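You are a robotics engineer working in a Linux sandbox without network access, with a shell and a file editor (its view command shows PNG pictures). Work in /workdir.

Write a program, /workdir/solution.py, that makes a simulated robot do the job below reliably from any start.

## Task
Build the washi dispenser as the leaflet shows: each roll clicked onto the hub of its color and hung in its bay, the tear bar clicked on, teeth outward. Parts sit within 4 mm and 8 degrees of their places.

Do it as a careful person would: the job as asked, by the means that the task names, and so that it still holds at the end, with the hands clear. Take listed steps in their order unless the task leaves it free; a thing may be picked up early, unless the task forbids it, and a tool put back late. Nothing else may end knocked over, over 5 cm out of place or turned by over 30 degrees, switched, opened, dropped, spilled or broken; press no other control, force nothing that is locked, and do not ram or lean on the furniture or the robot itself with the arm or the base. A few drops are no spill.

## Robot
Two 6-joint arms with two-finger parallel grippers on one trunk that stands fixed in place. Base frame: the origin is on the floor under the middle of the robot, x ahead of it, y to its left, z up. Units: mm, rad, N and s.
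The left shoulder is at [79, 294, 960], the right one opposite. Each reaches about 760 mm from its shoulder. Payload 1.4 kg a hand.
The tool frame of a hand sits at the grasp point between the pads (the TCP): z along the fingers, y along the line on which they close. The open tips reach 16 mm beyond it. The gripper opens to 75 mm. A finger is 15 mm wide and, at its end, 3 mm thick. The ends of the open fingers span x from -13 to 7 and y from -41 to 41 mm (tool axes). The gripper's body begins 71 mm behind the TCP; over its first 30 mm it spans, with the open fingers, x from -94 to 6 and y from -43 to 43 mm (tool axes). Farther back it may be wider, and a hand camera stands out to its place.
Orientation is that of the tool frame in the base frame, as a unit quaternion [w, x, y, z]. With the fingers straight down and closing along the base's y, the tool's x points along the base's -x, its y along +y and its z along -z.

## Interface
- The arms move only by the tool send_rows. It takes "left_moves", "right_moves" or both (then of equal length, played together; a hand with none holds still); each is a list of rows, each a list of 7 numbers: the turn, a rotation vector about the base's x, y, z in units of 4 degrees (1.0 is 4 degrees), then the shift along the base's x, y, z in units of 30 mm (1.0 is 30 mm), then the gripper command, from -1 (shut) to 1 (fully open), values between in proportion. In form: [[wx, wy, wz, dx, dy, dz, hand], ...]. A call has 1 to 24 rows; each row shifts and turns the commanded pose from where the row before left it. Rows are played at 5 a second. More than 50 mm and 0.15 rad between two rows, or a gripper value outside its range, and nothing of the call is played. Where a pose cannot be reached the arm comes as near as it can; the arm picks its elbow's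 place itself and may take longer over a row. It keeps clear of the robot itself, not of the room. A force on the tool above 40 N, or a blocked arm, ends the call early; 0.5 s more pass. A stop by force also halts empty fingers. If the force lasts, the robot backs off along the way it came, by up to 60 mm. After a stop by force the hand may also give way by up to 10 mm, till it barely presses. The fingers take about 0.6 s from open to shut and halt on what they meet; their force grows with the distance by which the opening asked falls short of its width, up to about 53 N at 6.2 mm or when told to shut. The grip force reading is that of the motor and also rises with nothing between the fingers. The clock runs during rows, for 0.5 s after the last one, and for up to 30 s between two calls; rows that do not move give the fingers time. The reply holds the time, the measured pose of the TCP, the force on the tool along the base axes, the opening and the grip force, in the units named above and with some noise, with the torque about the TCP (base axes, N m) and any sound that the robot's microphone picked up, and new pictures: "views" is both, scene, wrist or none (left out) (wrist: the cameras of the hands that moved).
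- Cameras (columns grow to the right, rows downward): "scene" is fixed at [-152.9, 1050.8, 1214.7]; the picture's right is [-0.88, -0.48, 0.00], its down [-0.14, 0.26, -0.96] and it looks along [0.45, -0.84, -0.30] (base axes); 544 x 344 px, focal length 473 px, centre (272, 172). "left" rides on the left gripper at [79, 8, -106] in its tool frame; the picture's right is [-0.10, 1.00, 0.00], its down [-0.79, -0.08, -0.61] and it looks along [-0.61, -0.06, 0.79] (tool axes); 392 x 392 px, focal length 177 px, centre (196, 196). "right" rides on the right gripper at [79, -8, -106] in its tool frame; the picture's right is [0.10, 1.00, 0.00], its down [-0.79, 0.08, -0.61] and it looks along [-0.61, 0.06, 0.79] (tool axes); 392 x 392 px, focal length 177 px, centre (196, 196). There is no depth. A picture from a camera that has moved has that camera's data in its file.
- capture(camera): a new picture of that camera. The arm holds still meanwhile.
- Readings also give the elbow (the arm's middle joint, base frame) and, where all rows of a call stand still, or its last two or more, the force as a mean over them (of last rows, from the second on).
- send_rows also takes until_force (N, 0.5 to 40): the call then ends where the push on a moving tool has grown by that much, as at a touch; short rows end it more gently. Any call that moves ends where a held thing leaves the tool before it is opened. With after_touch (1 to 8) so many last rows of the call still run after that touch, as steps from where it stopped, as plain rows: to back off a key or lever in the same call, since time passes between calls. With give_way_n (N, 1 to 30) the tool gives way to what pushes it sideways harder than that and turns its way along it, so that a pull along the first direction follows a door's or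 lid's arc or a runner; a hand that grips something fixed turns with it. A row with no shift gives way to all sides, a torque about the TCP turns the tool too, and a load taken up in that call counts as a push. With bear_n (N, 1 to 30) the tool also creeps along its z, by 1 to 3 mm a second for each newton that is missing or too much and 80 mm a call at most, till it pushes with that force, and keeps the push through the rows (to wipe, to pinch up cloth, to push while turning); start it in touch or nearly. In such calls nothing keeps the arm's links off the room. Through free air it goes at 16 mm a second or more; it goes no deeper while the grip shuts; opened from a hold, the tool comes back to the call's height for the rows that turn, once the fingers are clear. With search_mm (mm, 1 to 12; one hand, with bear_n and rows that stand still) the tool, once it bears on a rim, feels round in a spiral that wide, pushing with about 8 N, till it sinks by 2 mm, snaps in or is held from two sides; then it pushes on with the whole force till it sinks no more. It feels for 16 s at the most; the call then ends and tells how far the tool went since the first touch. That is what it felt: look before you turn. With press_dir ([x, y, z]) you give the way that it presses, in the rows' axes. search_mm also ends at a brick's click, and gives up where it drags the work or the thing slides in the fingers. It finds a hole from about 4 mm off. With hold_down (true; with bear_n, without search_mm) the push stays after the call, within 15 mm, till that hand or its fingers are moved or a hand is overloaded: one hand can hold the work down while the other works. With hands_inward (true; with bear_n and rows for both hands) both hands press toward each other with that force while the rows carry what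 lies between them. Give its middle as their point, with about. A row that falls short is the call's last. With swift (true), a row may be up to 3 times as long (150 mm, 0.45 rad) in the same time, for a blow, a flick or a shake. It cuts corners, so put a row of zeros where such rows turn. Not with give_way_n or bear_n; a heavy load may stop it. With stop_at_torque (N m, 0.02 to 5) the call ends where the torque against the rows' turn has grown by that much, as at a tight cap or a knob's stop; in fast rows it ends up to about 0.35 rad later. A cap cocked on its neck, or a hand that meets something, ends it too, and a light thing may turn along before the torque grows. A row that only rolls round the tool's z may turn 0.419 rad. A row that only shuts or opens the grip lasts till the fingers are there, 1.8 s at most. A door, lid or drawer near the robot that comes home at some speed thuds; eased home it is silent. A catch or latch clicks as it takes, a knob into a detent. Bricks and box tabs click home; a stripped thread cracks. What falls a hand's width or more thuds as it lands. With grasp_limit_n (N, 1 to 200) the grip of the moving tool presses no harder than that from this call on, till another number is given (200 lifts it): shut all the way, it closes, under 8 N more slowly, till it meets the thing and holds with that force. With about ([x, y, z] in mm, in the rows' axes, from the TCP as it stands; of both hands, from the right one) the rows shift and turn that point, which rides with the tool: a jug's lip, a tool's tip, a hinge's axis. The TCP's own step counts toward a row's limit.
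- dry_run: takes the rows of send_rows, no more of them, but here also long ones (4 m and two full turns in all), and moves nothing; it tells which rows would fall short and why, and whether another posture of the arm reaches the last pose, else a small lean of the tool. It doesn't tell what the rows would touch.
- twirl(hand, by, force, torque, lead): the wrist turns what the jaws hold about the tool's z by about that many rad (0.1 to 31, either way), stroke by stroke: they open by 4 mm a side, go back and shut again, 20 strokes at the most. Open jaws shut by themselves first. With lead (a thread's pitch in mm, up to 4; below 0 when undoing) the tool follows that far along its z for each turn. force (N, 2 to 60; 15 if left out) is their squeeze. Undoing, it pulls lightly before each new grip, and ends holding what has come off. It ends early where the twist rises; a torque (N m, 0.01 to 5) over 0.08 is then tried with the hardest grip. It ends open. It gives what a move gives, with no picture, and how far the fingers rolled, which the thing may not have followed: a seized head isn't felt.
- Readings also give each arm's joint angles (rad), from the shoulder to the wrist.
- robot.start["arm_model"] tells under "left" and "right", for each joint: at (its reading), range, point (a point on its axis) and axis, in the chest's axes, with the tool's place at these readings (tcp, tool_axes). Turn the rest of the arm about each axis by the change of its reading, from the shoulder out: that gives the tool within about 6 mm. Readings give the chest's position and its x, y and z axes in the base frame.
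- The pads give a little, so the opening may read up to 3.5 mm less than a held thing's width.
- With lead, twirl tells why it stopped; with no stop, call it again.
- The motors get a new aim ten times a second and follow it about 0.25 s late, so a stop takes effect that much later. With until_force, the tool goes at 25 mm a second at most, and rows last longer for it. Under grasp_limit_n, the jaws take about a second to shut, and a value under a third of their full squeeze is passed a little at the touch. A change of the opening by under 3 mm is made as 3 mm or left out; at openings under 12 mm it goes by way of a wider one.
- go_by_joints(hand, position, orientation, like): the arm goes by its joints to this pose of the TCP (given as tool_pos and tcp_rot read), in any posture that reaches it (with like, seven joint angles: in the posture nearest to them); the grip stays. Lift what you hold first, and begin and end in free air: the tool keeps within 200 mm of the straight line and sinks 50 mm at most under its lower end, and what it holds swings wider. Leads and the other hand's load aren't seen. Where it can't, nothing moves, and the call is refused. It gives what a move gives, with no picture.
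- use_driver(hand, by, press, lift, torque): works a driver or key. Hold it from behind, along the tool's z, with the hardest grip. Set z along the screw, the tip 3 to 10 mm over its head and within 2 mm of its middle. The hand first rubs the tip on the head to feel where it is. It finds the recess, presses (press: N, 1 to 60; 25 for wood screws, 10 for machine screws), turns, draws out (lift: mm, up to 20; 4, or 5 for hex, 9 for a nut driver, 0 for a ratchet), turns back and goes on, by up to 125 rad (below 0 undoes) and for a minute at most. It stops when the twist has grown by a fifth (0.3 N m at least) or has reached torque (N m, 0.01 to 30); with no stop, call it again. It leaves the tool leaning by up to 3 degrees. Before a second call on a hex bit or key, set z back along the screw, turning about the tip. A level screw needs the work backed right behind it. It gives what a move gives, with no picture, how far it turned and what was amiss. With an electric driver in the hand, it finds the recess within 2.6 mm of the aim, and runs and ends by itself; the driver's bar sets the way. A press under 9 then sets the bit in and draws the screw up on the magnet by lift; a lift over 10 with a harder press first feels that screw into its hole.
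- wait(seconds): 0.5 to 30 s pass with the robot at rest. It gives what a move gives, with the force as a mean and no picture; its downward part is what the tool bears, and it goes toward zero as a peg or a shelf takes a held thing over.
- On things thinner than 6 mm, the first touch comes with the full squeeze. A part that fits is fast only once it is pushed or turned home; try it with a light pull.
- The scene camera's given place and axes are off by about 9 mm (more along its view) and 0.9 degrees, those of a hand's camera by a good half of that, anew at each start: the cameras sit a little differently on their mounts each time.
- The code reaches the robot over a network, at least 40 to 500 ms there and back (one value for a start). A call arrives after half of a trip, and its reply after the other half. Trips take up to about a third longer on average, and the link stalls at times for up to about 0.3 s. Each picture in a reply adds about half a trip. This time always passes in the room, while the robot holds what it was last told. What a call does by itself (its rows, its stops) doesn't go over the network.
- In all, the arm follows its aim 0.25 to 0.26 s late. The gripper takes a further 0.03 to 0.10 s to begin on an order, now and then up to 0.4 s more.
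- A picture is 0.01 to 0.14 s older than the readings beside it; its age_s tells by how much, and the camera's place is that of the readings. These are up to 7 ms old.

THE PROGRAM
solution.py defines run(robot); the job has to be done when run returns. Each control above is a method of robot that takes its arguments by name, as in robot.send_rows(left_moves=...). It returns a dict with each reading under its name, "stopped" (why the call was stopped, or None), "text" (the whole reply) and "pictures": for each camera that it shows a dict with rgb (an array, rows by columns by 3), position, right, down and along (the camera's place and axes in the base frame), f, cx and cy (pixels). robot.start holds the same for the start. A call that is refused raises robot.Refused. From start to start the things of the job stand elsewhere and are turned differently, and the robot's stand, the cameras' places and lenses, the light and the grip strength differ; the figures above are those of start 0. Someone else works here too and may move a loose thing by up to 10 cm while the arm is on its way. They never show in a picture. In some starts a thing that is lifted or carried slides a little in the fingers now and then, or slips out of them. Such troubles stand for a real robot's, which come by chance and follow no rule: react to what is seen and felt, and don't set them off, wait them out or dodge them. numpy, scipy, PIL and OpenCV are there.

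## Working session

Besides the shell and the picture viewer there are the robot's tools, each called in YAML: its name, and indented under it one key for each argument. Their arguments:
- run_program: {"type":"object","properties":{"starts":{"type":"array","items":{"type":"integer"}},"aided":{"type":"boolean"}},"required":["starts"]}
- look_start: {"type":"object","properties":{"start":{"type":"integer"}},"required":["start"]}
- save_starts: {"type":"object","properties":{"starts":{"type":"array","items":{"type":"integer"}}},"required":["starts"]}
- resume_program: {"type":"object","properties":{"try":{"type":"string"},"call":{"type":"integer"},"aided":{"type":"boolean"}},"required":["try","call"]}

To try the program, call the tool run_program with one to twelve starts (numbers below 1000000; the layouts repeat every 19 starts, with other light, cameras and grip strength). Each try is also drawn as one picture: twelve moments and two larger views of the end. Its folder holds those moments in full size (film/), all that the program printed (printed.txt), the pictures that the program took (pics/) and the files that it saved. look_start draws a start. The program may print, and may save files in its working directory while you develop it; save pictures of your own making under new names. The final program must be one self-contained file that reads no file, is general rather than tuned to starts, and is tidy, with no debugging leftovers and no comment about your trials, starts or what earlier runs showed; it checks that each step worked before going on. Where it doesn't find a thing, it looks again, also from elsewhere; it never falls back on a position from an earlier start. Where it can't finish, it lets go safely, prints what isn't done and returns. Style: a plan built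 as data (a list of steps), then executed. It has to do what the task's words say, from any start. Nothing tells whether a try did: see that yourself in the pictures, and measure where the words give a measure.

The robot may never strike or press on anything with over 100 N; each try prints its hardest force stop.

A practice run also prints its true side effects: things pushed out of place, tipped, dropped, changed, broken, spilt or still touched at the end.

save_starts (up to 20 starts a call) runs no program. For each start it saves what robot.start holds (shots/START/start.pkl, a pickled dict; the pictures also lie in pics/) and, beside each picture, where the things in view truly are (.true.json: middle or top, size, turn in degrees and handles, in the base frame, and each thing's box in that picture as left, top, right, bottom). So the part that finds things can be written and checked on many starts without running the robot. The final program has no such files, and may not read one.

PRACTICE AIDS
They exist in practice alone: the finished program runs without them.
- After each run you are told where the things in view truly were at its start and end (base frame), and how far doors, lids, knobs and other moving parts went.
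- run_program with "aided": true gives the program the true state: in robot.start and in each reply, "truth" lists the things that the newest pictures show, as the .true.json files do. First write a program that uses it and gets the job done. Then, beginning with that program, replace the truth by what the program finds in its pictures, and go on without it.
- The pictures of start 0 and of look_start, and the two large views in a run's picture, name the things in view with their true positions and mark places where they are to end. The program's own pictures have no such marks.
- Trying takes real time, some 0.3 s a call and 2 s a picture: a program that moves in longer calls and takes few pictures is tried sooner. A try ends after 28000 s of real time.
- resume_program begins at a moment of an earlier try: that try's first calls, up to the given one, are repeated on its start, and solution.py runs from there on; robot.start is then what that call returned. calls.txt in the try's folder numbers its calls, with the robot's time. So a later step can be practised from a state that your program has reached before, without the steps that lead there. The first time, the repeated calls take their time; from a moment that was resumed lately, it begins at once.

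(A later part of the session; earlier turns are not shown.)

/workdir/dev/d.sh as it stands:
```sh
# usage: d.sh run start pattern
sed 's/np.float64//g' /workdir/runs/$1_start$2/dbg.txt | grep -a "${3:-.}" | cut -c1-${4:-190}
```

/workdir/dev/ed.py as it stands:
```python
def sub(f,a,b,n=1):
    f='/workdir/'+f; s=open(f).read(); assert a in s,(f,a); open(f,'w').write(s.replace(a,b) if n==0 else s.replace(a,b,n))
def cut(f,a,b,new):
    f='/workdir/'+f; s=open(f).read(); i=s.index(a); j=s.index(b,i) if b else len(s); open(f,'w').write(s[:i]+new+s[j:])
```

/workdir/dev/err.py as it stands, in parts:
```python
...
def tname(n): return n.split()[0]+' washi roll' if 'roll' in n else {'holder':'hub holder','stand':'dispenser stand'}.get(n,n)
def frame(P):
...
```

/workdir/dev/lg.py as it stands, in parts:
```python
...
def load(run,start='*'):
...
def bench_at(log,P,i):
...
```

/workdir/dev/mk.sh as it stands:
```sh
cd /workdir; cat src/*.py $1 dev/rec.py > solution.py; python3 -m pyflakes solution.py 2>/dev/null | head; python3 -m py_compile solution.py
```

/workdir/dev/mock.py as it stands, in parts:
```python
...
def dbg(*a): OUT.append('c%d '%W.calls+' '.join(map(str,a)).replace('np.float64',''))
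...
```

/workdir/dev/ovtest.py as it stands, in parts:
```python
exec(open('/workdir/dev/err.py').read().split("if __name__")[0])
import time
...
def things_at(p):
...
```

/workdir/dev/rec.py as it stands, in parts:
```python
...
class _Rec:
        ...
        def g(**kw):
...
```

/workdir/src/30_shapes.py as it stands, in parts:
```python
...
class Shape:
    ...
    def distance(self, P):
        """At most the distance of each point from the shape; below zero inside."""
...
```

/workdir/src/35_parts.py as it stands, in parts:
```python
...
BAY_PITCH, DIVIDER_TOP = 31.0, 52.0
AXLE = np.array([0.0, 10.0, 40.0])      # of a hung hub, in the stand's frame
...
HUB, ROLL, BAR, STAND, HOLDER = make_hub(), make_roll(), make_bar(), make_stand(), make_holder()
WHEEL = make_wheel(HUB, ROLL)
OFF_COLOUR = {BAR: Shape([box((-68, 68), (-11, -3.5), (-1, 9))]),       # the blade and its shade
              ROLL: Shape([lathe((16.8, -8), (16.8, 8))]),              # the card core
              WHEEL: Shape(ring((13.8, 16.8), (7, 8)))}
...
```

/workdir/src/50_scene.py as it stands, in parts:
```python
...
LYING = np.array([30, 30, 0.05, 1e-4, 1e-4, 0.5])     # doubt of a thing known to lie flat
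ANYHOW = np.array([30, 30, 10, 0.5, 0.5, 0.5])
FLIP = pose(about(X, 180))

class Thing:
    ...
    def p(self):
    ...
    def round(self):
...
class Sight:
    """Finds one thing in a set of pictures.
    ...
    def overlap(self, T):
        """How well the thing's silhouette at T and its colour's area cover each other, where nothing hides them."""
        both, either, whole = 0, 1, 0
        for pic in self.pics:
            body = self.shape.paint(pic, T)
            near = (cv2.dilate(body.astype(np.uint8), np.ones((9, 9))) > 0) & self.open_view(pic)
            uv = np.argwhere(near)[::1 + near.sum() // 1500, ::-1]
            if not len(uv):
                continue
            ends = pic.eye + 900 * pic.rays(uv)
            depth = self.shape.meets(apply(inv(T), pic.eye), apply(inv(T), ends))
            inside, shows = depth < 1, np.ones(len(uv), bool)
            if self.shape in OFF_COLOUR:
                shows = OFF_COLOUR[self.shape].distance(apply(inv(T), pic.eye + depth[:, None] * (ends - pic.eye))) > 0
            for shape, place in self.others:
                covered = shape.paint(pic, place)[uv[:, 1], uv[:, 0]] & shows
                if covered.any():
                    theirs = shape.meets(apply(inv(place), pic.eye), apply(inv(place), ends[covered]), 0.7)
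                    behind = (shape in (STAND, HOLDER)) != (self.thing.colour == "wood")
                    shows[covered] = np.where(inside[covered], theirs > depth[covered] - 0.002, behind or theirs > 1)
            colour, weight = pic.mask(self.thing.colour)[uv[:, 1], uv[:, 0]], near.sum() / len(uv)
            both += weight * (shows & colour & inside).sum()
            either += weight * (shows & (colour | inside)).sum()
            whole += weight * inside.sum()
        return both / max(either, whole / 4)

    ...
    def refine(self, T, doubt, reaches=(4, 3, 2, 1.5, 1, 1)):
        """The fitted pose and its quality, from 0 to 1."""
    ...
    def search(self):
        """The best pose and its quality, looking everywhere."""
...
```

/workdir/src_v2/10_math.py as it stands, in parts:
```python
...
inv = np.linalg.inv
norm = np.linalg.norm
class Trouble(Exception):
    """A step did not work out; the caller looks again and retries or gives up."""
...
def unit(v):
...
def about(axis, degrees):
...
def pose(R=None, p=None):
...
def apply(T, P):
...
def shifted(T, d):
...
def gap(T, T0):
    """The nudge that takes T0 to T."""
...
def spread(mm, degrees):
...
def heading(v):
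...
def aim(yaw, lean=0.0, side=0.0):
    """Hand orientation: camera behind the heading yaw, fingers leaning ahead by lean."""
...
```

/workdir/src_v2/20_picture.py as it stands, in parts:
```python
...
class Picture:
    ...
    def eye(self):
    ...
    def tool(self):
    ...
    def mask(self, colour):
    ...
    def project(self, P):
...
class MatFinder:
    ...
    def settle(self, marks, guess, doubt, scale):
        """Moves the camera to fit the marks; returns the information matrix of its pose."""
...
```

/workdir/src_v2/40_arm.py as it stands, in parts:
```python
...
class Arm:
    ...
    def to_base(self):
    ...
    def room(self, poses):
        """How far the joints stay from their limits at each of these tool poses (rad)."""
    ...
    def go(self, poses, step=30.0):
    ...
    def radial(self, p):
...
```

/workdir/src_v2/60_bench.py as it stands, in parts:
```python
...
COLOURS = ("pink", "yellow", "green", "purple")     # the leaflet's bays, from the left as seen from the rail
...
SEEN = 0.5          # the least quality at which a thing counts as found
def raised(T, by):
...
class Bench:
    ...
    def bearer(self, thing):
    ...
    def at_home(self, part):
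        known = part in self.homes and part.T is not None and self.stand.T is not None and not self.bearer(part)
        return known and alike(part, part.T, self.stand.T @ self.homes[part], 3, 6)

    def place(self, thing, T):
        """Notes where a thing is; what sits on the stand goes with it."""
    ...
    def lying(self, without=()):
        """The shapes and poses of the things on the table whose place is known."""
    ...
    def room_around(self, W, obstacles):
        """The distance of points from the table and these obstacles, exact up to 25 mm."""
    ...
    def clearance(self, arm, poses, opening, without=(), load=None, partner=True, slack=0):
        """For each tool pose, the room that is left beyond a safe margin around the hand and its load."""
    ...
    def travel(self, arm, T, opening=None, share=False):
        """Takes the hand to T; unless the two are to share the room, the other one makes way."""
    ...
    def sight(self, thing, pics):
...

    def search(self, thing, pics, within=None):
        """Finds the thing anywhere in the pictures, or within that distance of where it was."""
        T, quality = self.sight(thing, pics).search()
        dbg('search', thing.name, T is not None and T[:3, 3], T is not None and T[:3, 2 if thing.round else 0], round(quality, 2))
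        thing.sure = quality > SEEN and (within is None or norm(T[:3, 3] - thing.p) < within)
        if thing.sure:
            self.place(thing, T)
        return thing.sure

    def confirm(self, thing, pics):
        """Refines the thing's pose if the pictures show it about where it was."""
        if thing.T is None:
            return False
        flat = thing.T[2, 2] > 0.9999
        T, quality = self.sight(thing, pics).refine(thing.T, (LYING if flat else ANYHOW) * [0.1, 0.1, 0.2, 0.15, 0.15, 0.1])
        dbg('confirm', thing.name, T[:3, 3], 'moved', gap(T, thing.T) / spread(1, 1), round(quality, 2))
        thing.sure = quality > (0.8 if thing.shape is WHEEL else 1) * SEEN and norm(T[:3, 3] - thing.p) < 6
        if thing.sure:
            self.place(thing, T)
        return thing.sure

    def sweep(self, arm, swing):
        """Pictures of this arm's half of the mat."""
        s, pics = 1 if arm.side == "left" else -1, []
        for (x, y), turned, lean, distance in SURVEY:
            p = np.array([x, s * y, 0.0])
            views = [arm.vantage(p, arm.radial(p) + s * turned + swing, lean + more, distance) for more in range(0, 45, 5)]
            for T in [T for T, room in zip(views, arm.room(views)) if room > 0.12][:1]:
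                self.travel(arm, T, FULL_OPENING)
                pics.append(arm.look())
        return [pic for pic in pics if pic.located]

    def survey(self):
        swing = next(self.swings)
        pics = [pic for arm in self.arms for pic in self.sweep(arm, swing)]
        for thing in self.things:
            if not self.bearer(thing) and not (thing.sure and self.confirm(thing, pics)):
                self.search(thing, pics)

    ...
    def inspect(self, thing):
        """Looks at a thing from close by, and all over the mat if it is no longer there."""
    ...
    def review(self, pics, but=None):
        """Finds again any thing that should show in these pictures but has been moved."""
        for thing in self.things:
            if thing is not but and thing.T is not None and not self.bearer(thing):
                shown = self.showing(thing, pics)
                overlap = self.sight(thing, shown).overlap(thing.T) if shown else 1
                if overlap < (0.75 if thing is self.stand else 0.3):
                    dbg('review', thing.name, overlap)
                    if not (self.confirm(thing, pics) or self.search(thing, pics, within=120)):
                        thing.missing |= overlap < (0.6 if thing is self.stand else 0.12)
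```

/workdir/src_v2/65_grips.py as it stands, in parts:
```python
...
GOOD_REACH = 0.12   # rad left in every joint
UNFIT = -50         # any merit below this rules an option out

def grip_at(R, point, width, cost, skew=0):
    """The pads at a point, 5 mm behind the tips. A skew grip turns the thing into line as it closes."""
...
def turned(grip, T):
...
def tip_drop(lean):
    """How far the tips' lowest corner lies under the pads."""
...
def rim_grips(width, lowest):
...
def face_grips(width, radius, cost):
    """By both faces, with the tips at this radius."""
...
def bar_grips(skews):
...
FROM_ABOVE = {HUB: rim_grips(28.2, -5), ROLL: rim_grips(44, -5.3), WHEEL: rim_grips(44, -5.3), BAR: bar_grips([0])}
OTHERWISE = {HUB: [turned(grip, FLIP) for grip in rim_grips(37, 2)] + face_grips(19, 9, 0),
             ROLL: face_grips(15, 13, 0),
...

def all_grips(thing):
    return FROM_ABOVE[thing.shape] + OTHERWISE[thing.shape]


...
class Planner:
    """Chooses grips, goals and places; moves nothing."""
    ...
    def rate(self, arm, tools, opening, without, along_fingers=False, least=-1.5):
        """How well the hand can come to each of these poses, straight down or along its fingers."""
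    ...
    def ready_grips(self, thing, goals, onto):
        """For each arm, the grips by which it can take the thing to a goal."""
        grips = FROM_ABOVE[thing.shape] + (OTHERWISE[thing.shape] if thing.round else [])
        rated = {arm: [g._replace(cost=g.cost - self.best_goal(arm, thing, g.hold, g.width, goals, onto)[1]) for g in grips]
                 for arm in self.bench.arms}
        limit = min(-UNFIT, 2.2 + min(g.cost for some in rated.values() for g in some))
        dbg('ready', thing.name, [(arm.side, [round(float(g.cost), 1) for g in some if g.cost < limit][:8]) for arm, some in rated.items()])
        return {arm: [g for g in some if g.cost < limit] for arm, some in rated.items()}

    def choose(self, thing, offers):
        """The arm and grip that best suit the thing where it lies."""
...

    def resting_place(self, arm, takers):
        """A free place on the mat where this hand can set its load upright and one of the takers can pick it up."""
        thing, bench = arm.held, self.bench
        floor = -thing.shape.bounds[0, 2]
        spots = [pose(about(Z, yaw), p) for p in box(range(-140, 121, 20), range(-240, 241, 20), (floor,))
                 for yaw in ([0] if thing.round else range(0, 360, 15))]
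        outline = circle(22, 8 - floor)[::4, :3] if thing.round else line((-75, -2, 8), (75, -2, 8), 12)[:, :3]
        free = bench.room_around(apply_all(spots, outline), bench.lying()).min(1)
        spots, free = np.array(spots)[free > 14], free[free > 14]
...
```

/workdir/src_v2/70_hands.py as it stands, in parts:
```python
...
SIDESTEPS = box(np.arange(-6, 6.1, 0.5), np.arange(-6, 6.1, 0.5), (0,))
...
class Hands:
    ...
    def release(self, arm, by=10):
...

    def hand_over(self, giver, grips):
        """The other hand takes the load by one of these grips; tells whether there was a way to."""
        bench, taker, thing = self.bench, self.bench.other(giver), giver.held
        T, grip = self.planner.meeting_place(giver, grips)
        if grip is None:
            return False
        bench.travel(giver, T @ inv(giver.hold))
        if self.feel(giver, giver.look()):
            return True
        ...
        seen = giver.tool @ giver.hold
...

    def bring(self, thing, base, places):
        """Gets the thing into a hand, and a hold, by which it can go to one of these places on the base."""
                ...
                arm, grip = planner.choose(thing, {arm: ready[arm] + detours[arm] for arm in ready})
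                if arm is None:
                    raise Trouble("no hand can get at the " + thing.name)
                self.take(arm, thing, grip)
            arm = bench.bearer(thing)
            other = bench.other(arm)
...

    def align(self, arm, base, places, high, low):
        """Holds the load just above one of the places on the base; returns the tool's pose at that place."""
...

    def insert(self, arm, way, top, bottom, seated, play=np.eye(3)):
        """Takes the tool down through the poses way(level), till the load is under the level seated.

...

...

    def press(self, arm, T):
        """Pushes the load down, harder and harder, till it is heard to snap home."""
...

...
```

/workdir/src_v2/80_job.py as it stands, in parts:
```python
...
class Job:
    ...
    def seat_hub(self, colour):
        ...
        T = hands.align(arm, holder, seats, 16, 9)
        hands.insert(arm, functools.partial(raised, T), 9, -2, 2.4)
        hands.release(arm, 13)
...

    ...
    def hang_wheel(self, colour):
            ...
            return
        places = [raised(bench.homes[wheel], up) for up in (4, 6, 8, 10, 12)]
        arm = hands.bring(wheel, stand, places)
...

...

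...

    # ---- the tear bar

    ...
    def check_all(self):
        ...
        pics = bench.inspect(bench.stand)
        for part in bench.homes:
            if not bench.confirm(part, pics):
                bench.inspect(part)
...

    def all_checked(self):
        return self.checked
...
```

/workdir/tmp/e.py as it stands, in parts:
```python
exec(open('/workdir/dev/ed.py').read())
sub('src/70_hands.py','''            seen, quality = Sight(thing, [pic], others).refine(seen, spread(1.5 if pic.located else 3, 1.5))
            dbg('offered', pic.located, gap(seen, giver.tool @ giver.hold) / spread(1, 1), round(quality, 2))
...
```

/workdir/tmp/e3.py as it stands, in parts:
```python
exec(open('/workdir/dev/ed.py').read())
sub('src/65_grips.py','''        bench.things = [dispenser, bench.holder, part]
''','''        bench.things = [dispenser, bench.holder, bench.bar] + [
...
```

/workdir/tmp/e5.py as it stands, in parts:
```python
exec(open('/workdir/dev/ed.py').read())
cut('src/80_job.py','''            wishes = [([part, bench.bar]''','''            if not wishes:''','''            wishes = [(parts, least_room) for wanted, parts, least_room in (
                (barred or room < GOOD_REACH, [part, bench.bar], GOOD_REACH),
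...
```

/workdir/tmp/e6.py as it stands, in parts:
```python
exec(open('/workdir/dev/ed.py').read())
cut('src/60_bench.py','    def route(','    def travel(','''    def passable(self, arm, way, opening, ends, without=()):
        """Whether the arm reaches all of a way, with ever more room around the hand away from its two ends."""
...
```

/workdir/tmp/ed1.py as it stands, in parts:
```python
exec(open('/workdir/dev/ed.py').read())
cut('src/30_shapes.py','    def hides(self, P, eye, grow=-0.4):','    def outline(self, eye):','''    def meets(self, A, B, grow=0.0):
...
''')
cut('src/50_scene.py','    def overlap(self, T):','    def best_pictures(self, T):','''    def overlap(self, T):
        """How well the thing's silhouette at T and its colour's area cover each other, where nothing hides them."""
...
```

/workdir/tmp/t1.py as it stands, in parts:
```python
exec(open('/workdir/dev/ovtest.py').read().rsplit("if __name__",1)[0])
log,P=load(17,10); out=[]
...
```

View /workdir/tmp/a.png

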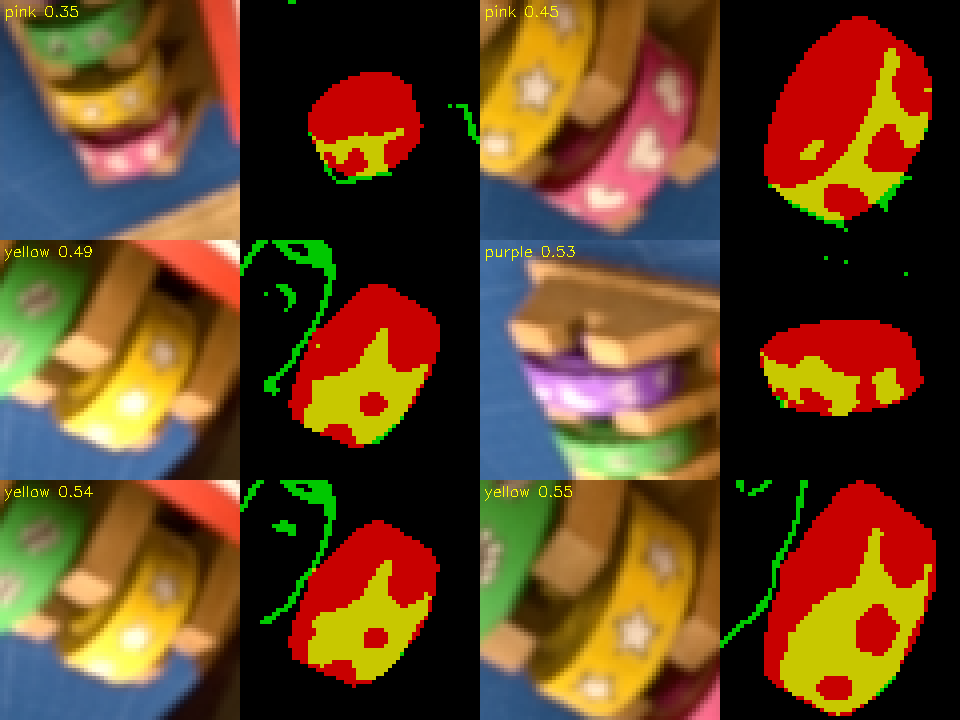

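```bash
cd /workdir; cat > tmp/ed2.py <<'EOF'
exec(open('/workdir/dev/ed.py').read())
sub('src/50_scene.py','''            inside, shows = depth < 1, np.ones(len(uv), bool)
            if self.shape in OFF_COLOUR:
                shows = OFF_COLOUR[self.shape].distance(apply(inv(T), pic.eye + depth[:, None] * (ends - pic.eye))) > 0
''','''            inside, shows = depth < 1, np.ones(len(uv), bool)
            colour, rgb = pic.mask(self.thing.colour)[uv[:, 1], uv[:, 0]], pic.soft[uv[:, 1], uv[:, 0]]
            if self.shape in OFF_COLOUR:
                shows = OFF_COLOUR[self.shape].distance(apply(inv(T), pic.eye + depth[:, None] * (ends - pic.eye))) > 0
                shows &= colour | (rgb.min(1) < 0.62 * rgb.max(1))      # not the pale print on the tape
''')
sub('src/50_scene.py','''            colour, weight = pic.mask(self.thing.colour)[uv[:, 1], uv[:, 0]], near.sum() / len(uv)
''','''            weight = near.sum() / len(uv)
''')
EOF
python3 tmp/ed2.py; python3 dev/ovtest.py 17 10 & python3 dev/ovtest.py 17 1,4,8,18 > tmp/o2.txt; wait; cat tmp/o2.txt | grep -v "holder\|stand"; sh dev/d.sh 17 1 "STEP|TROUBLE|choose tear|search tear|ready tear|stand" 170 | tail -22
```

```text
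10 ms 8
   stand 75 old [0.76 0.85 0.9 ] new [0.84 0.87 0.94] off10 old [0.72 0.82] new [0.72 0.82] off30 [0.5  0.66]
   bar 93 old [0.   0.03 0.72] new [0.46 0.7  0.88] off10 old [0.26 0.77] new [0.51 0.76] off30 [0.02 0.61]
   roll 17 old [0.56 0.57 0.6 ] new [0.81 0.86 0.89] off10 old [0.27 0.34] new [0.26 0.41] off30 [0.12 0.2 ]
   holder 65 old [0.76 0.84 0.91] new [0.8  0.87 0.93] off10 old [0.82 0.88] new [0.83 0.89] off30 [0.66 0.77]
   hub 16 old [0.46 0.77 0.86] new [0.48 0.8  0.89] off10 old [0.53 0.58] new [0.52 0.57] off30 [0.09 0.15]
   wheel 300 old [0.28 0.4  0.54] new [0.45 0.59 0.76] off10 old [0.35 0.51] new [0.43 0.61] off30 [0.1  0.26]
1 ms 9
   hub 24 old [0.77 0.8  0.93] new [0.81 0.86 0.94] off10 old [0.57 0.65] new [0.56 0.62] off30 [0.09 0.24]
   roll 16 old [0.57 0.57 0.63] new [0.77 0.87 0.9 ] off10 old [0.29 0.5 ] new [0.3  0.55] off30 [0.15 0.3 ]
   bar 10 old [0.81 0.88 0.9 ] new [0.63 0.84 0.89] off10 old [0.42 0.79] new [0.44 0.82] off30 [0.   0.54]
   wheel 12 old [0.38 0.51 0.56] new [0.7  0.83 0.89] off10 old [0.4  0.42] new [0.51 0.55] off30 [0.07 0.19]
4 ms 10
   hub 17 old [0.8  0.83 0.94] new [0.89 0.9  0.95] off10 old [0.56 0.59] new [0.55 0.58] off30 [0.1  0.13]
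   roll 4 old [0.58 0.61 0.67] new [0.91 0.91 0.94] off10 old [0.24 0.29] new [0.21 0.22] off30 [0.14 0.2 ]
   wheel 12 old [0.41 0.63 0.69] new [0.83 0.84 0.9 ] off10 old [0.43 0.5 ] new [0.55 0.64] off30 [0.11 0.35]
   bar 4 old [0.59 0.61 0.73] new [0.85 0.86 0.88] off10 old [0.17 0.5 ] new [0.45 0.55] off30 [0. 0.]
8 ms 11
   hub 16 old [0.84 0.86 0.92] new [0.89 0.9  0.93] off10 old [0.55 0.6 ] new [0.54 0.6 ] off30 [0.08 0.15]
   roll 9 old [0.48 0.51 0.56] new [0.83 0.86 0.9 ] off10 old [0.24 0.34] new [0.23 0.42] off30 [0.14 0.2 ]
   bar 5 old [0.73 0.74 0.82] new [0.87 0.87 0.92] off10 old [0.33 0.53] new [0.43 0.5 ] off30 [0. 0.]
   wheel 24 old [0.38 0.52 0.83] new [0.7  0.85 0.94] off10 old [0.55 0.57] new [0.58 0.62] off30 [0.19 0.23]
18 ms 7
   bar 7 old [0.51 0.52 0.56] new [0.8  0.8  0.84] off10 old [0.65 0.76] new [0.6  0.81] off30 [0.  0.4]
   hub 8 old [0.84 0.85 0.93] new [0.89 0.91 0.95] off10 old [0.54 0.61] new [0.54 0.62] off30 [0.11 0.22]
   roll 12 old [0.51 0.57 0.62] new [0.81 0.85 0.9 ] off10 old [0.27 0.42] new [0.23 0.54] off30 [0.13 0.2 ]
   wheel 12 old [0.47 0.61 0.64] new [0.74 0.83 0.9 ] off10 old [0.48 0.57] new [0.58 0.66] off30 [0.09 0.18]sed: can't read /workdir/runs/17_start1/dbg.txt: No such file or directory
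```

```bash
cd /workdir; sh dev/d.sh 017 1 "STEP|TROUBLE|choose tear|search tear|ready tear|stand to|stand room" 170 | tail -32 | head -16; cat > tmp/t2.py <<'EOF'
exec(open('/workdir/dev/lg.py').read())
log,P=load(17,1); b=bench_at(log,P,len(P)-1)
for t in b.things: print(t.name, None if t.T is None else (t.p, round(heading(t.T[:3,0]))))
b.things=[t for t in b.things if t.T is not None]
pl=Planner(b)
for sk in ([0],[-15,15],[-30,30],[-45,45],[-60,60]):
  for arm in b.arms:
    G=bar_grips(sk); tools=np.array([b.bar.T@g.tool for g in G]); r=arm.room(tools); i=r.argmax()
    print(sk,arm.side,round(r.max(),2),G[i].tool[:3,3],G[i].tool[:3,2],(arm.to_base@tools[i])[:3,3], pl.rate(arm,tools,G[0].opening,[b.bar],True).max())
EOF
python3 tmp/t2.py
```

```text
holder (array([ 40.67, 205.08,   0.02]), 0)
stand (array([-109.62,   64.04,   -0.  ]), 91)
tear bar (array([150.14,   0.39,   0.01]), -86)
pink hub None
yellow hub None
green hub None
purple hub None
pink roll None
yellow roll None
green roll None
purple roll None
[0] left -0.72 [-58.36  -1.6   16.98] [ 0.69  0.   -0.72] [643.6    4.24 756.15] -inf
[0] right -1.02 [33.36 -1.6  16.98] [-0.69  0.   -0.72] [663.88 -87.45 758.62] -inf
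[-15, 15] left -0.46 [-58.08  -3.76  16.98] [ 0.67  0.18 -0.72] [641.48   3.74 756.19] -inf
[-15, 15] right -0.66 [33.08 -3.76 16.98] [-0.67  0.18 -0.72] [661.7  -87.39 758.65] -inf
[-30, 30] left -0.11 [-57.24  -5.78  16.98] [ 0.6   0.35 -0.72] [639.56   2.71 756.23] -inf
[-30, 30] right -0.37 [57.24 -5.78 16.98] [-0.6   0.35 -0.72] [ 662.16 -111.63  758.62] -inf
[-45, 45] left 0.18 [-55.91  -7.51  16.98] [ 0.49  0.49 -0.72] [637.97   1.21 756.26] -2.6836475597062677
[-45, 45] right 0.22 [55.91 -7.51 16.98] [-0.49  0.49 -0.72] [ 660.3  -110.49  758.65] -0.8273970305638797
[-60, 60] left 0.23 [-54.18  -8.84  16.98] [ 0.35  0.6  -0.72] [636.82  -0.65 756.29] -2.408303028402962
[-60, 60] right 0.43 [54.18 -8.84 16.98] [-0.35  0.6  -0.72] [ 658.8  -108.9   758.66] -0.0001464651985972366
```

```bash
cd /workdir; cat > tmp/t3.py <<'EOF'
exec(open('/workdir/dev/ovtest.py').read().rsplit("if __name__",1)[0])
for s in sys.argv[1].split(','):
    log,P=load(17,s); F,_,_=frame(P); R=[]
    for i in range(12,len(P)-2):
        a,b=P[i],P[i+1]
        if min(a['width'],b['width'])<70 or not (a['located'] and b['located']) or a['side']!=b['side']: continue
        th=[t for t in things_at(P[i+2]) if t.T is not None]; st=[t for t in th if t.shape is STAND]
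        if not st: continue
        st=st[0]; pics=[mk(a),mk(b)]
        if not all(norm(p.eye-st.p)<260 and norm(p.project(st.p+25*Z)-[196,150])<60 for p in pics): continue
        tr={t['name']:t for t in a['truth']}
        for t in th:
            if t.shape is not WHEEL or tname(t.name) not in tr: continue
            H=st.T@pose(about(Y,90),AXLE+X*BAY_PITCH*(COLOURS.index(t.colour)-1.5))
            if norm(apply(F,tr[tname(t.name)]['centre'])-H[:3,3])>2.5: continue
            S=Sight(t,pics,[(o.shape,o.T) for o in th if o is not t]); d=ANYHOW*[0.1,0.1,0.2,0.15,0.15,0.1]
            T,q=S.refine(H,d); H2=raised(H,-12); T2,q2=S.refine(H2,d)
            R.append([q,norm(T[:3,3]-H[:3,3]),np.degrees(np.arccos(T[:3,2]@H[:3,2])),q2*(norm(T2[:3,3]-H2[:3,3])<3),q2])
        if len(R)>40: break
    R=np.array(R); print(s,len(R),'q',np.percentile(R[:,0],[0,10,50]),'d',np.percentile(R[:,1],[50,90,100]),'ang',np.percentile(R[:,2],[50,90,100]),'false',np.percentile(R[:,3],[50,90,100]),np.percentile(R[:,4],[50,90,100]))
EOF
python3 tmp/t3.py 10,6,3,8 & python3 tmp/t3.py 1,4,11,18 > tmp/o2.txt; wait; cat tmp/o2.txt
```

```text
10 32 q [0.47 0.65 0.81] d [0.76 1.34 1.53] ang [0.74 1.58 4.84] false [0.   0.59 0.66] [0.57 0.66 0.67]
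6 15 q [0.67 0.68 0.71] d [1.35 1.84 2.49] ang [2.19 3.39 4.73] false [0.   0.6  0.61] [0.61 0.75 0.75]
3 10 q [0.68 0.69 0.7 ] d [0.71 0.81 1.2 ] ang [1.9  2.27 2.37] false [0.   0.05 0.51] [0.55 0.57 0.58]
8 10 q [0.82 0.82 0.84] d [0.63 0.95 1.  ] ang [0.45 0.51 0.54] false [0.62 0.65 0.66] [0.62 0.65 0.66]
1 10 q [0.71 0.72 0.74] d [0.73 0.91 0.97] ang [0.57 1.75 1.79] false [0.   0.56 0.59] [0.57 0.59 0.59]
4 10 q [0.76 0.77 0.78] d [0.91 1.03 1.26] ang [0.35 0.86 1.  ] false [0.59 0.61 0.61] [0.59 0.61 0.61]
11 10 q [0.74 0.75 0.8 ] d [1.06 1.21 1.46] ang [1.26 1.95 1.95] false [0.   0.57 0.57] [0.6  0.73 0.78]
18 10 q [0.72 0.75 0.78] d [0.98 1.96 2.03] ang [1.   2.26 2.83] false [0.   0.56 0.57] [0.56 0.57 0.59]
```

```bash
cd /workdir; cat > tmp/ed3.py <<'EOF'
exec(open('/workdir/dev/ed.py').read())
B='src/60_bench.py'
sub(B,"self.stand.T @ self.homes[part], 3, 6)","self.stand.T @ self.homes[part], 3.5, 7)")
cut(B,'    def search(self, thing, pics, within=None):','    def sweep(self, arm, swing):','''    def search(self, thing, pics, within=None):
        """Finds the thing anywhere in the pictures, or within that distance of where it was."""
        T, quality = self.sight(thing, pics).search()
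        if thing in self.homes and thing.shape is not HUB and self.stand.T is not None:
            at_home = self.sight(thing, pics).refine(self.stand.T @ self.homes[thing], ANYHOW * CLOSE)
            if at_home[1] > max(quality - 0.04, 0.6):
                T, quality = at_home
        dbg('search', thing.name, T is not None and T[:3, 3], T is not None and T[:3, 2 if thing.round else 0], round(quality, 2))
        thing.sure = quality > SEEN and (within is None or norm(T[:3, 3] - thing.p) < within)
        if thing.sure:
            self.place(thing, T)
        return thing.sure

    def confirm(self, thing, pics, lifts=(0,)):
        """Refines the thing's pose if the pictures show it about where it was, or one of these lifts higher."""
        if thing.T is None:
            return False
        doubt = (LYING if thing.T[2, 2] > 0.9999 else ANYHOW) * CLOSE
        T, quality = max((self.sight(thing, pics).refine(raised(thing.T, lift), doubt) for lift in lifts),
                         key=lambda found: found[1] - 0.004 * norm(found[0][:3, 3] - thing.p))
        dbg('confirm', thing.name, T[:3, 3], 'moved', gap(T, thing.T) / spread(1, 1), round(quality, 2))
        thing.sure = quality > SEEN and norm(T[:3, 3] - thing.p) < 6 + max(lifts)
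        if thing.sure:
            self.place(thing, T)
        return thing.sure

    def check_home(self, part, pics):
        """Makes sure whether a part sits at its place on the stand, and not stuck above it."""
        part.T = self.stand.T @ self.homes[part]
        if not (self.confirm(part, pics, (0, 4, 8, 13)) and self.at_home(part)):
            self.inspect(part)
        return self.at_home(part)

''')
sub(B,"            if not self.bearer(thing) and not (thing.sure and self.confirm(thing, pics)):",
      "            if not self.bearer(thing) and not (thing.sure and (self.at_home(thing) or self.confirm(thing, pics))):")
sub(B,"if thing is not but and thing.T is not None and not self.bearer(thing):","if thing is not but and thing.T is not None and not self.bearer(thing) and not self.at_home(thing):")
sub(B,"if overlap < (0.75 if thing is self.stand else 0.3):","if overlap < (0.75 if thing is self.stand else 0.4):")
sub(B,"thing.missing |= overlap < (0.6 if thing is self.stand else 0.12)","thing.missing |= overlap < (0.6 if thing is self.stand else 0.2)")
sub('src/50_scene.py',"FLIP = pose","CLOSE = np.array([0.1, 0.1, 0.2, 0.15, 0.15, 0.1])     # the share of those doubts that is left once it was seen\nFLIP = pose")
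J='src/80_job.py'
cut(J,"        places = [raised(bench.homes[wheel], up)","    # ---- the tear bar",'''        places = [shifted(bench.homes[wheel], [0.9, 0, up]) for up in (4, 6, 8, 10, 12)]     # midway between the dividers
        arm = hands.bring(wheel, stand, places)
        T = hands.align(arm, stand, places, 42, 35)
        axle = (T @ arm.hold)[2, 3]
        arm.settle(raised(T, 78 - axle))
        hands.insert(arm, T, 78 - axle, 0, DIVIDER_TOP - 1 - axle, stand.T[:3, :3] * [1.1, 3.5, 1])
        hands.release(arm, 9)
        wheel.T = stand.T @ bench.homes[wheel]
        if not bench.check_home(wheel, bench.inspect(stand)):
            raise Trouble("the %s does not hang in its bay" % wheel.name)

''')
sub(J,"functools.partial(raised, T)","T",0)
cut(J,"        for part in bench.homes:\n            if not bench.confirm(part, pics)","    def all_checked",'''        self.checked = all([bench.check_home(part, pics) for part in bench.homes])
        dbg('final', *[apply(inv(bench.stand.T), part.p) - bench.homes[part][:3, 3] for part in bench.homes], self.checked)

''')
H='src/70_hands.py'
cut(H,"    def insert(self, arm, way,","    def press(self",'''    def insert(self, arm, T, top, bottom, seated, play=np.eye(3)):
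        """Takes the tool down from the level top over T to the level bottom, or till it stops under the level seated.

        Where the load catches, it is lifted and tried at the likeliest spot beside. Play holds, as columns,
        the half axes of the area within which it goes in. Returns T as it has turned out to be."""
        def goes_in(offset):
            return 0.95 / (1 + norm((SIDESTEPS - offset) @ inv(play).T, axis=1) ** 4)

        chance, offset, level, catches = np.exp(-norm(SIDESTEPS, axis=1)), np.zeros(3), top, 0
        while level > bottom:
            level = max(bottom, level - 4)
            arm.go([shifted(T, offset + Z * level)] * 2, step=5)
            height = arm.tool[2, 3] - T[2, 3]
            dbg('lower', round(level), gap(arm.tool, T) / spread(1, 1), arm.force)
            if height < level + 3.3:
                continue
            if height < seated:
                break
            catches += 1
            if catches == 10:
                arm.go([raised(T, top)], step=6)
                raise Trouble("the %s does not go in" % arm.held.name)
            chance *= 1 - goes_in(gap(arm.tool, T)[:3] * [1, 1, 0])
            level = height + 3.5
            arm.go([shifted(T, offset + Z * level)], step=5)
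            offset = max(SIDESTEPS, key=lambda spot: goes_in(spot) @ chance)
            dbg('CATCH', arm.held.name, round(height, 1), 'next', offset)
            arm.settle(shifted(T, offset + Z * level), 0.4)
        return shifted(T, offset)

''')
sub(H,'''                if arm is None:
                    raise Trouble("no hand can get at the " + thing.name)
''','''                if arm is None:
                    self.drag(thing)
                    continue
''')
sub(H,'''    def hand_over(self''','''    def drag(self, thing):
        """Draws a thing that no hand can take to a better place, with the shut fingertips."""
        arm, start, end = self.planner.dragging_way(thing)
        if arm is None:
            raise Trouble("no hand can get at the " + thing.name)
        self.bench.travel(arm, raised(start, 35), SHUT)
        arm.settle(raised(start, 15), 1)
        arm.go([start, start, end, end, raised(end, 35)], step=6)
        self.bench.inspect(thing)

    def hand_over(self''')
G='src/65_grips.py'
sub(G,"UNFIT = -50 ","SHUT = 2.0          # opening of empty fingers that push\nUNFIT = -50 ")
cut(G,"OTHERWISE = {HUB","def all_grips",'''ON_EDGE = face_grips(19, 10, 0) + face_grips(18, 14, 3)
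OTHERWISE = {HUB: [turned(grip, FLIP) for grip in rim_grips(37, 2)] + face_grips(19, 9, 0),
             ROLL: face_grips(15, 13, 0),
             WHEEL: [turned(grip, FLIP) for grip in rim_grips(44, -5.3)] + ON_EDGE,
             BAR: bar_grips([-45, -30, -15, 15, 30, 45])}


''')
sub(G,"grips = FROM_ABOVE[thing.shape] + (OTHERWISE[thing.shape] if thing.round else [])","grips = ON_EDGE if thing.shape is WHEEL else FROM_ABOVE[thing.shape]")
sub(G,'''    def resting_place(self''','''    def dragging_way(self, thing):
        """An arm and two poses of its shut fingers that push the thing from behind into more room, toward the robot."""
        bench, best = self.bench, (UNFIT, None, None, None)
        skin, others = apply(thing.T, thing.shape.skin), bench.lying([thing])
        for arm, angle in itertools.product(bench.arms, range(0, 360, 15)):
            d = about(Z, angle) @ X
            free = [bench.room_around(skin + d * by, others).min() for by in (0, 15, 30, 45)]
            behind = thing.p - d * (((thing.p - skin) @ d).max() + 13)
            if min(free[1:]) < min(free[0], 3) or (thing.shape is BAR and abs(d @ thing.T[:3, 0]) > 0.14):
                continue
            grips = [grip_at(aim(arm.radial(behind) + swing, lean), [*behind[:2], 1.5 + tip_drop(lean)], 0, (lean / 30) ** 2)
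                     for swing in (-30, -15, 0, 15, 30) for lean in (0, 15, 30, 37, 44)]
            starts, ends = [g.tool for g in grips], [shifted(g.tool, d * 52) for g in grips]
            rating = self.rate(arm, starts, SHUT, ()) + self.rate(arm, ends, SHUT, [thing]) - [g.cost for g in grips]
            rating += free[-1] / 10 - norm((thing.p + d * 45 - bench.to_hand)[:2]) / 10 + norm((thing.p - bench.to_hand)[:2]) / 10
            i = rating.argmax()
            best = max(best, (rating[i], arm, starts[i], ends[i]), key=lambda option: option[0])
        dbg('drag', thing.name, round(best[0], 2), best[1] and (best[1].side, best[2][:3, 3], best[3][:3, 3], best[2][:3, 2]))
        return best[1:]

    def resting_place(self''')
sub(G,"rating += free[-1] / 10 - norm((thing.p + d * 45 - bench.to_hand)[:2]) / 10 + norm((thing.p - bench.to_hand)[:2]) / 10","rating += free[-1] / 10 - 3 * d @ unit(thing.p * [1, 0.5, 0])")
sub(G,"into more room, toward the robot.","into more room, toward the mat's middle.")
EOF
python3 tmp/ed3.py; cat >> tmp/t2.py <<'EOF'
print(pl.choose(b.bar,{a:all_grips(b.bar) for a in b.arms})[0]); pl.dragging_way(b.bar)
b.bar.T=shifted(b.bar.T,[-45,0,0]); pl.choose(b.bar,{a:all_grips(b.bar) for a in b.arms})
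EOF
python3 tmp/t2.py | tail -4; sed -n 60,189p dev/mock.py
```

```text
choose tear bar -50 None
None
drag tear bar -50 None
choose tear bar -11.73 ('right', 10.7, 17.2, 61.2, array([-0.52,  0.3 , -0.8 ]), array([ 6.42, -5.31, 17.69]))
                if q.shape is HUB and norm(q.T[:2,3]-T[:2,3])<2 and abs(T[2,2])>.99: return q.T[2,3],q
        if o.shape in (BAR,WHEEL):
            st,Hm=s.home(o)
            if norm(Hm[:2,3]-T[:2,3])<2.5 and abs(Hm[:3,2]@T[:3,2])>.99: return Hm[2,3],st
        return T[2,3]-apply(T,o.shape.corners)[:,2].min(),None
    def rest(s,o):
        z,on=s.support(o,o.T); T=o.T.copy()
        if T[2,3]-z>13: s.hits.append(f'c{s.calls} {o.name} let go {T[2,3]-z:.0f} high')
        T[2,3]=z
        if on is None and T[2,2]>.9: T=pose(about(Z,heading(T[:3,0])),[*T[:2,3],-o.shape.bounds[0,2]])
        if on and on.shape is STAND: T[:3,3]=s.home(o)[1][:3,3]; o.on=on
        s.put(o,T)
    def close(s,side,T):
        for o in s.objs:
            P=apply(inv(T)@o.T,o.shape.skin); m=None
            G=box(np.arange(-16,6,2.),np.arange(-s.open[side]/2,s.open[side]/2+.1,.5),np.arange(-6,16.1,.7)); G=G[G[:,0]>-7-(16-G[:,2])*.9]
            inside=G[o.shape.distance(apply(inv(o.T)@T,G))<0]
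            if len(inside) and o.shape is not HOLDER:
                hold=inv(T)@o.T
                if o.shape is BAR:
                    a=np.arcsin(np.clip(hold[1,0],-1,1)); up=hold[:3,2]; c=inside.mean(0)
                    R=min((turn(up*k*a) for k in (1,-1)),key=lambda R:abs((R@hold[:3,0])[1])); hold=pose(R,c-R@c)@hold
                    inside=G[o.shape.distance(apply(inv(hold),G))<0]
                hold[1,3]-=(inside[:,1].max()+inside[:,1].min())/2
                other='left' if side=='right' else 'right'
                s.held[side]=(o,hold); s.open[side]=max(np.ptp(inside[:,1])-.7,6.1); o.on=None; return
        s.open[side]=0.
    def event(s,side):
        for k in s.when:
            if s.calls in s.when[k]: s.due.append(k)
        h=s.held[side]; rng=s.rng
        for k in list(s.due):
            if k=='move' and s.tool[side][2,3]>748+70:
                c=[o for o in s.objs[1:] if not o.on and not any(v and v[0] is o for v in s.held.values()) and o.T[2,3]<17]
                if not c: continue
                o=min(c,key=lambda o:norm(apply(s.place,o.T[:3,3])-s.tool[side][:3,3])*rng.uniform(.5,2))
                for _ in range(50):
                    a=rng.uniform(0,7); T=nudged(o.T,np.r_[np.array([np.cos(a),np.sin(a),0])*rng.uniform(40,100),0,0,rng.uniform(-.3,.3)])
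                    if s.free(o,T,15) and all(hand(75).distance(apply(inv(t)@s.place@T,o.shape.skin)).min()>24 for t in s.tool.values()): s.put(o,T); s.events.append(f'c{s.calls} move {o.name}'); dbg('EVENT',s.events[-1]); break
                s.due.remove(k)
            elif k!='move' and h and sum(bool(v) for v in s.held.values())==1 and apply(h[0].T,h[0].shape.corners)[:,2].min()>12 and s.support(h[0],h[0].T)[1] is None:
                o=h[0]; s.due.remove(k); s.events.append(f'c{s.calls} {k} {o.name}')
                if k=='slide':
                    d=-s.tool[side][2,:3]*[1,0,1]*rng.uniform(2,5); s.held[side]=(o,nudged(h[1],np.r_[d,0,rng.uniform(-.12,.12)*(o.shape is not STAND),0]))
                else:
                    for n in range(500):
                        R=about(Z,heading(o.T[:3,0])+rng.normal()*10); how=''
                        if o.shape in (HUB,WHEEL,ROLL): t=rng.choice({HUB:[0,18,18,75,155],WHEEL:[0,15,90,165],ROLL:[0,0,90]}[o.shape]); R=about(Z,rng.uniform(0,360))@about(Y,t); how=t
                        T=pose(R,[*(o.T[:2,3]+rng.normal(size=2)*(15+n/3)),-(o.shape.corners@R.T)[:,2].min()])
                        if s.free(o,T,2): break
                    s.put(o,T); s.held[side]=None; s.open[side]=0.; s.events[-1]+=f' {how}'; dbg('EVENT',s.events[-1]); return 'the held thing left the tool'
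                dbg('EVENT',s.events[-1])
    def send_rows(s,views=None,until_force=None,**kw):
        (key,rows),=kw.items(); side=key.split('_')[0]; other='left' if side=='right' else 'right'; s.calls+=1; reply={'stopped':None,'time_s':s.calls}
        assert 1<=len(rows)<=24
        for r in rows:
            d=np.r_[np.array(r[3:6])*30,np.radians(np.array(r[:3])*4)]; assert norm(d[:3])<=50 and norm(d[3:])<=.15
            C=nudged(s.cmd[side],d); want=(r[6]+1)*37.5
            q,room=s.chain[side].inverse(C[None]); lim=np.minimum(q-s.chain[side].limits[:,0],s.chain[side].limits[:,1]-q).min()
            if lim<-.02 or room[0]<-.2: reply[side+' hand out of reach']='%.2f %.2f'%(lim,room[0]); s.hits.append(f'c{s.calls} reach'); s.cmd[side]=s.tool[side]; break
            s.cmd[side]=C; T=inv(s.place)@C; h=s.held[side]; on=None
            if h and want>s.open[side]+1:
                s.held[side]=None
                if not (s.held[other] and s.held[other][0] is h[0]): s.rest(h[0])
                h=None
            if not h:
                if want==0 and s.open[side]>0: s.close(side,T); h=s.held[side]
                else: s.open[side]=want
            if h:
                o=h[0]; z,on=s.support(o,T@h[1]); deep=z-(T@h[1])[2,3]; T=raised(T,max(0,deep)); s.put(o,T@h[1])
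                if deep>7 and on and o.shape is ROLL: s.objs.remove(o); on.shape=WHEEL; s.held[side]=h=(on,inv(T)@on.T); reply['heard']='snap'; on=s.objs[0]
                if deep>7 and on and o.shape is BAR and not getattr(s,'clicked',0): s.clicked=1; reply['heard']='snap'
            s.tool[side]=s.place@T
            for pts,mine in [(apply(T,hand(round(s.open[side])).skin),0)]+([(apply(h[0].T,h[0].shape.skin),1)] if h else []):
                if not mine and pts[:,2].min()<-2: s.hits.append(f'c{s.calls} table')
                for o in s.objs:
                    if h and (o is h[0] or mine and o.shape is HOLDER and h[0].shape in (HUB,WHEEL) and h[0].T[2,3]>13 or o.on is h[0] or mine and (o is on or o.on and on is o.on) or o is on and on.shape is HUB) or norm(o.T[:3,3]-T[:3,3])>260: continue
                    dd=o.shape.distance(apply(inv(o.T),pts)).min()
                    if dd<-2: s.hits.append(f'c{s.calls} {"load" if mine else "hand"}-{o.name} {dd:.0f}')
                if not mine and hand(round(s.open[other])).distance(apply(inv(s.tool[other])@s.place,pts)).min()<-1: s.hits.append(f'c{s.calls} hands')
        else: reply['stopped']=s.event(side)
        for a in s.tool:
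            x,y,z,w=Rotation.from_matrix(s.tool[a][:3,:3]).as_quat(); reply.update({a+'_tcp_rot':[w,x,y,z],a+'_tool_pos':s.tool[a][:3,3],a+'_width':s.open[a],a+'_wrist_force':[0,0,0],a+'_grip_force':0})
        if reply['stopped']: s.cmd[side]=s.tool[side]
        return reply
    def done(s):
        return all(o.on and o.on.shape is STAND and norm(s.home(o)[1][:3,3]-o.T[:3,3])<3 for o in s.objs[1:] if o.shape is not STAND) and len(s.objs)==7 and getattr(s,'clicked',0) and not any(s.held.values())
BLANK=dict(rgb=np.zeros((4,4,3),np.uint8),f=177,cx=196,cy=196)
def look(arm,data=None):
    W.calls+=1; pic=Picture(BLANK,arm.tool@arm.mount,arm); pic.size=np.array([392,392]); pic.located=True; pic.world=pic.T; return pic
Arm.look=look
def seen(sg,like=None):
    o=W.get(sg.thing)
    for pic in sg.pics if o else ():
        T=pic.T@inv(pic.world)@o.T; uv=pic.project(T[:3,3])
        if pic.inside(uv,-20) and uv[1]<270 and 0<(T[:3,3]-pic.eye)@pic.T[:3,2]<450:
            if sg.thing.round:
                if like is None: like=with_axis(T[:3,2],T[:3,3]) if T[2,2]<.9999 else pose()
                if o.shape is ROLL and like[:3,2]@T[:3,2]<0: T=T@FLIP
                a=np.cross(like[:3,2],T[:3,2]); T=pose(turn(unit(a)*np.arctan2(norm(a),like[:3,2]@T[:3,2]))@like[:3,:3],T[:3,3])
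            if T[2,2]>.9999 and np.allclose(pic.T,pic.world): T=pose(about(Z,heading(T[:3,0])),T[:3,3])
            return T
def refine(sg,T,doubt,*a,**k):
    S=seen(sg,T); return (S,.8) if S is not None and alike(sg.thing,S,T,6,12) else (T,0.)
def search(sg):
    S=seen(sg); return (S,.8) if S is not None else (None,0.)
def overlap(sg,T):
    o=W.get(sg.thing); return .9 if o and norm(o.T[:3,3]-T[:3,3])<10 else 0.
Sight.refine,Sight.search,Sight.overlap=refine,search,overlap
def find_mount(pics,nominal): return nominal,1
_rough=rough_mat_place; _bi=Bench.__init__
def binit(b,robot):
    global B; _bi(b,robot); B=b
    for a in b.arms: a.mat_place=W.place
Bench.__init__=binit
def trial(layout,seed=0,**kw):
    global W; del OUT[:]; W=World(layout,seed,**kw); t=time.time(); err=''
    with contextlib.redirect_stdout(io.StringIO()):
        try: run(W)
        except Exception: err=traceback.format_exc(); OUT.append(err); err=err[-400:]
    open(f'/workdir/tmp/mock/{layout}_{seed}.txt','w').write('\n'.join(OUT))
    tr=Counter(l.split('TROUBLE ')[1] for l in OUT if 'TROUBLE' in l); hits=list({h.split(' ',1)[1].rsplit(' -',1)[0]:h for h in W.hits}.values())
    return ' '.join(map(str,[layout,seed,'OK' if W.done() else 'FAIL',W.calls,'%ds'%(time.time()-t),'st%d'%sum('stand to' in l for l in OUT),*[x for x in (W.events,dict(tr),hits[:4],err) if x]]))
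if __name__=='__main__':
    os.makedirs('/workdir/tmp/mock',exist_ok=True)
    jobs=eval(sys.argv[1]); kw=eval('dict(%s)'%(sys.argv[2] if len(sys.argv)>2 else ''))
    def one(j): return trial(j%19,j,**kw)
    import multiprocessing as mp
    with mp.Pool(2) as pool:
        for r in pool.imap(one,jobs): print(r,flush=True)
```

```bash
cd /workdir; cat > tmp/t4.py <<'EOF'
exec(open('/workdir/dev/lg.py').read())
log,P=load(17,1); b=bench_at(log,P,len(P)-1)
b.things=[t for t in b.things if t.T is not None]
pl=Planner(b)
for arm in b.arms:
  for bx in (170,178):
    behind=np.array([bx,0,0.])
    for lean in (15,30,37,44):
        T=np.array([grip_at(aim(arm.radial(behind),lean),[bx,0,1.5+tip_drop(lean)],0,0).tool])
        print(arm.side,bx,lean,arm.room(T),arm.room([raised(T[0],40)]),b.clearance(arm,T,2,partner=False,slack=6))
cv2.imwrite('/workdir/tmp/a.png',cv2.resize(log[0][2]['pictures']['scene']['rgb'][...,::-1],None,fx=1.5,fy=1.5))
EOF
python3 tmp/t4.py
```

```text
left 170 15 [-1.64] [-1.68] [-29.76]
left 170 30 [-1.02] [-1.05] [-1.19]
left 170 37 [-0.76] [-0.79] [1.96]
left 170 44 [-0.53] [-0.55] [1.99]
left 178 15 [-1.71] [-1.75] [-37.28]
left 178 30 [-1.08] [-1.11] [-8.63]
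left 178 37 [-0.82] [-0.85] [3.85]
left 178 44 [-0.59] [-0.6] [4.26]
right 170 15 [-1.28] [-1.32] [-27.74]
right 170 30 [-0.69] [-0.72] [2.54]
right 170 37 [-0.45] [-0.47] [2.44]
right 170 44 [0.07] [0.02] [2.47]
right 178 15 [-1.35] [-1.39] [-35.2]
right 178 30 [-0.75] [-0.78] [-4.24]
right 178 37 [-0.51] [-0.53] [3.87]
right 178 44 [-0.16] [-0.31] [4.28]
```

View /workdir/tmp/a.png

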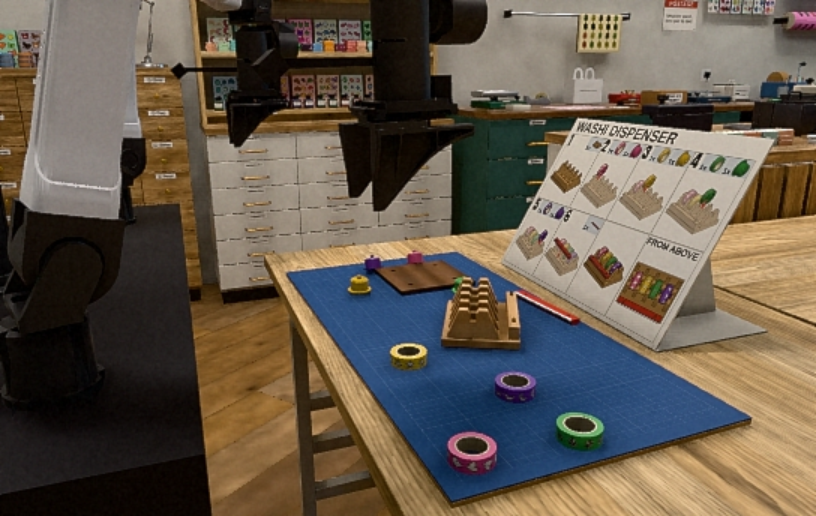

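```bash
cd /workdir; cat > tmp/ed4.py <<'EOF'
exec(open('/workdir/dev/ed.py').read())
G='src/65_grips.py'
cut(G,"    def dragging_way(self","    def resting_place(self",'''    def dragging_way(self, thing):
        """An arm and two poses of its shut fingers that push the thing from behind into more room, toward the mat's middle."""
        bench, best = self.bench, (UNFIT, None, None, None)
        skin, others = apply(thing.T, thing.shape.skin), bench.lying([thing])
        if thing.round:
            pushes = [(about(Z, angle) @ X, 0) for angle in range(0, 360, 30)]
        else:
            pushes = [(thing.T[:3, 1] * sign, along) for sign in (-1, 1) for along in (-45, -25, 0, 25, 45)]
        for arm, (d, along) in itertools.product(bench.arms, pushes):
            free = [bench.room_around(skin + d * by, others).min() for by in (0, -abs(along) / 3, 15, 30, 45)]
            if min(free[1:]) < min(free[0], 3):
                continue
            behind = thing.p + along * thing.T[:3, 0] - d * (((thing.p - skin) @ d).max() + 13)
            grips = [grip_at(aim(arm.radial(behind) + swing, lean), [*behind[:2], 1.5 + tip_drop(lean)], 0, (lean / 30) ** 2)
                     for swing in (-30, -15, 0, 15, 30) for lean in (0, 15, 30, 37, 44)]
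            starts, ends = [g.tool for g in grips], [shifted(g.tool, d * 48) for g in grips]
            rating = self.rate(arm, starts, SHUT, ()) + self.rate(arm, ends, SHUT, [thing]) - [g.cost for g in grips]
            rating += free[-1] / 10 - abs(along) / 30 - 3 * d @ unit(thing.p * [1, 0.5, 0])
            i = rating.argmax()
            best = max(best, (rating[i], arm, starts[i], ends[i]), key=lambda option: option[0])
        dbg('drag', thing.name, round(best[0], 2), best[1] and (best[1].side, best[2][:3, 3], best[3][:3, 3], best[2][:3, 2]))
        return best[1:]

''')
EOF
python3 tmp/ed4.py; python3 tmp/t2.py | tail -2; (time python3 dev/mock.py "range(19)") 2>&1 | tail -24
```

```text
drag tear bar 0.53 ('right', array([165.44, -45.33,  17.18]), array([117.58, -48.94,  17.18]), array([ 0.67,  0.2 , -0.72]))
choose tear bar -11.73 ('right', 10.7, 17.2, 61.2, array([-0.52,  0.3 , -0.8 ]), array([ 6.42, -5.31, 17.69]))
0 0 OK 551 29s st2
1 1 OK 555 27s st1
2 2 OK 533 31s st1
3 3 OK 465 28s st0
4 4 OK 450 29s st0
5 5 OK 456 27s st0
6 6 OK 480 27s st0
7 7 OK 457 27s st0
8 8 OK 519 26s st0
9 9 OK 463 26s st0
10 10 OK 523 28s st1
11 11 OK 517 26s st0
12 12 OK 472 23s st0
13 13 OK 472 23s st0
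14 14 OK 506 28s st0
15 15 OK 509 25s st0
16 16 OK 480 26s st0
17 17 OK 473 23s st0
18 18 OK 462 24s st1

real	4m28.644s
user	8m17.441s
sys	0m0.593s
```

```bash
cd /workdir; sh dev/mk.sh dev/none.py; python3 -c "import ast;ast.parse(open('solution.py').read())"; df -h /workdir | tail -1; du -sh runs
```

```text
/dev/vda        252G  4.8G   77G   6% /
2.9G	runs
```

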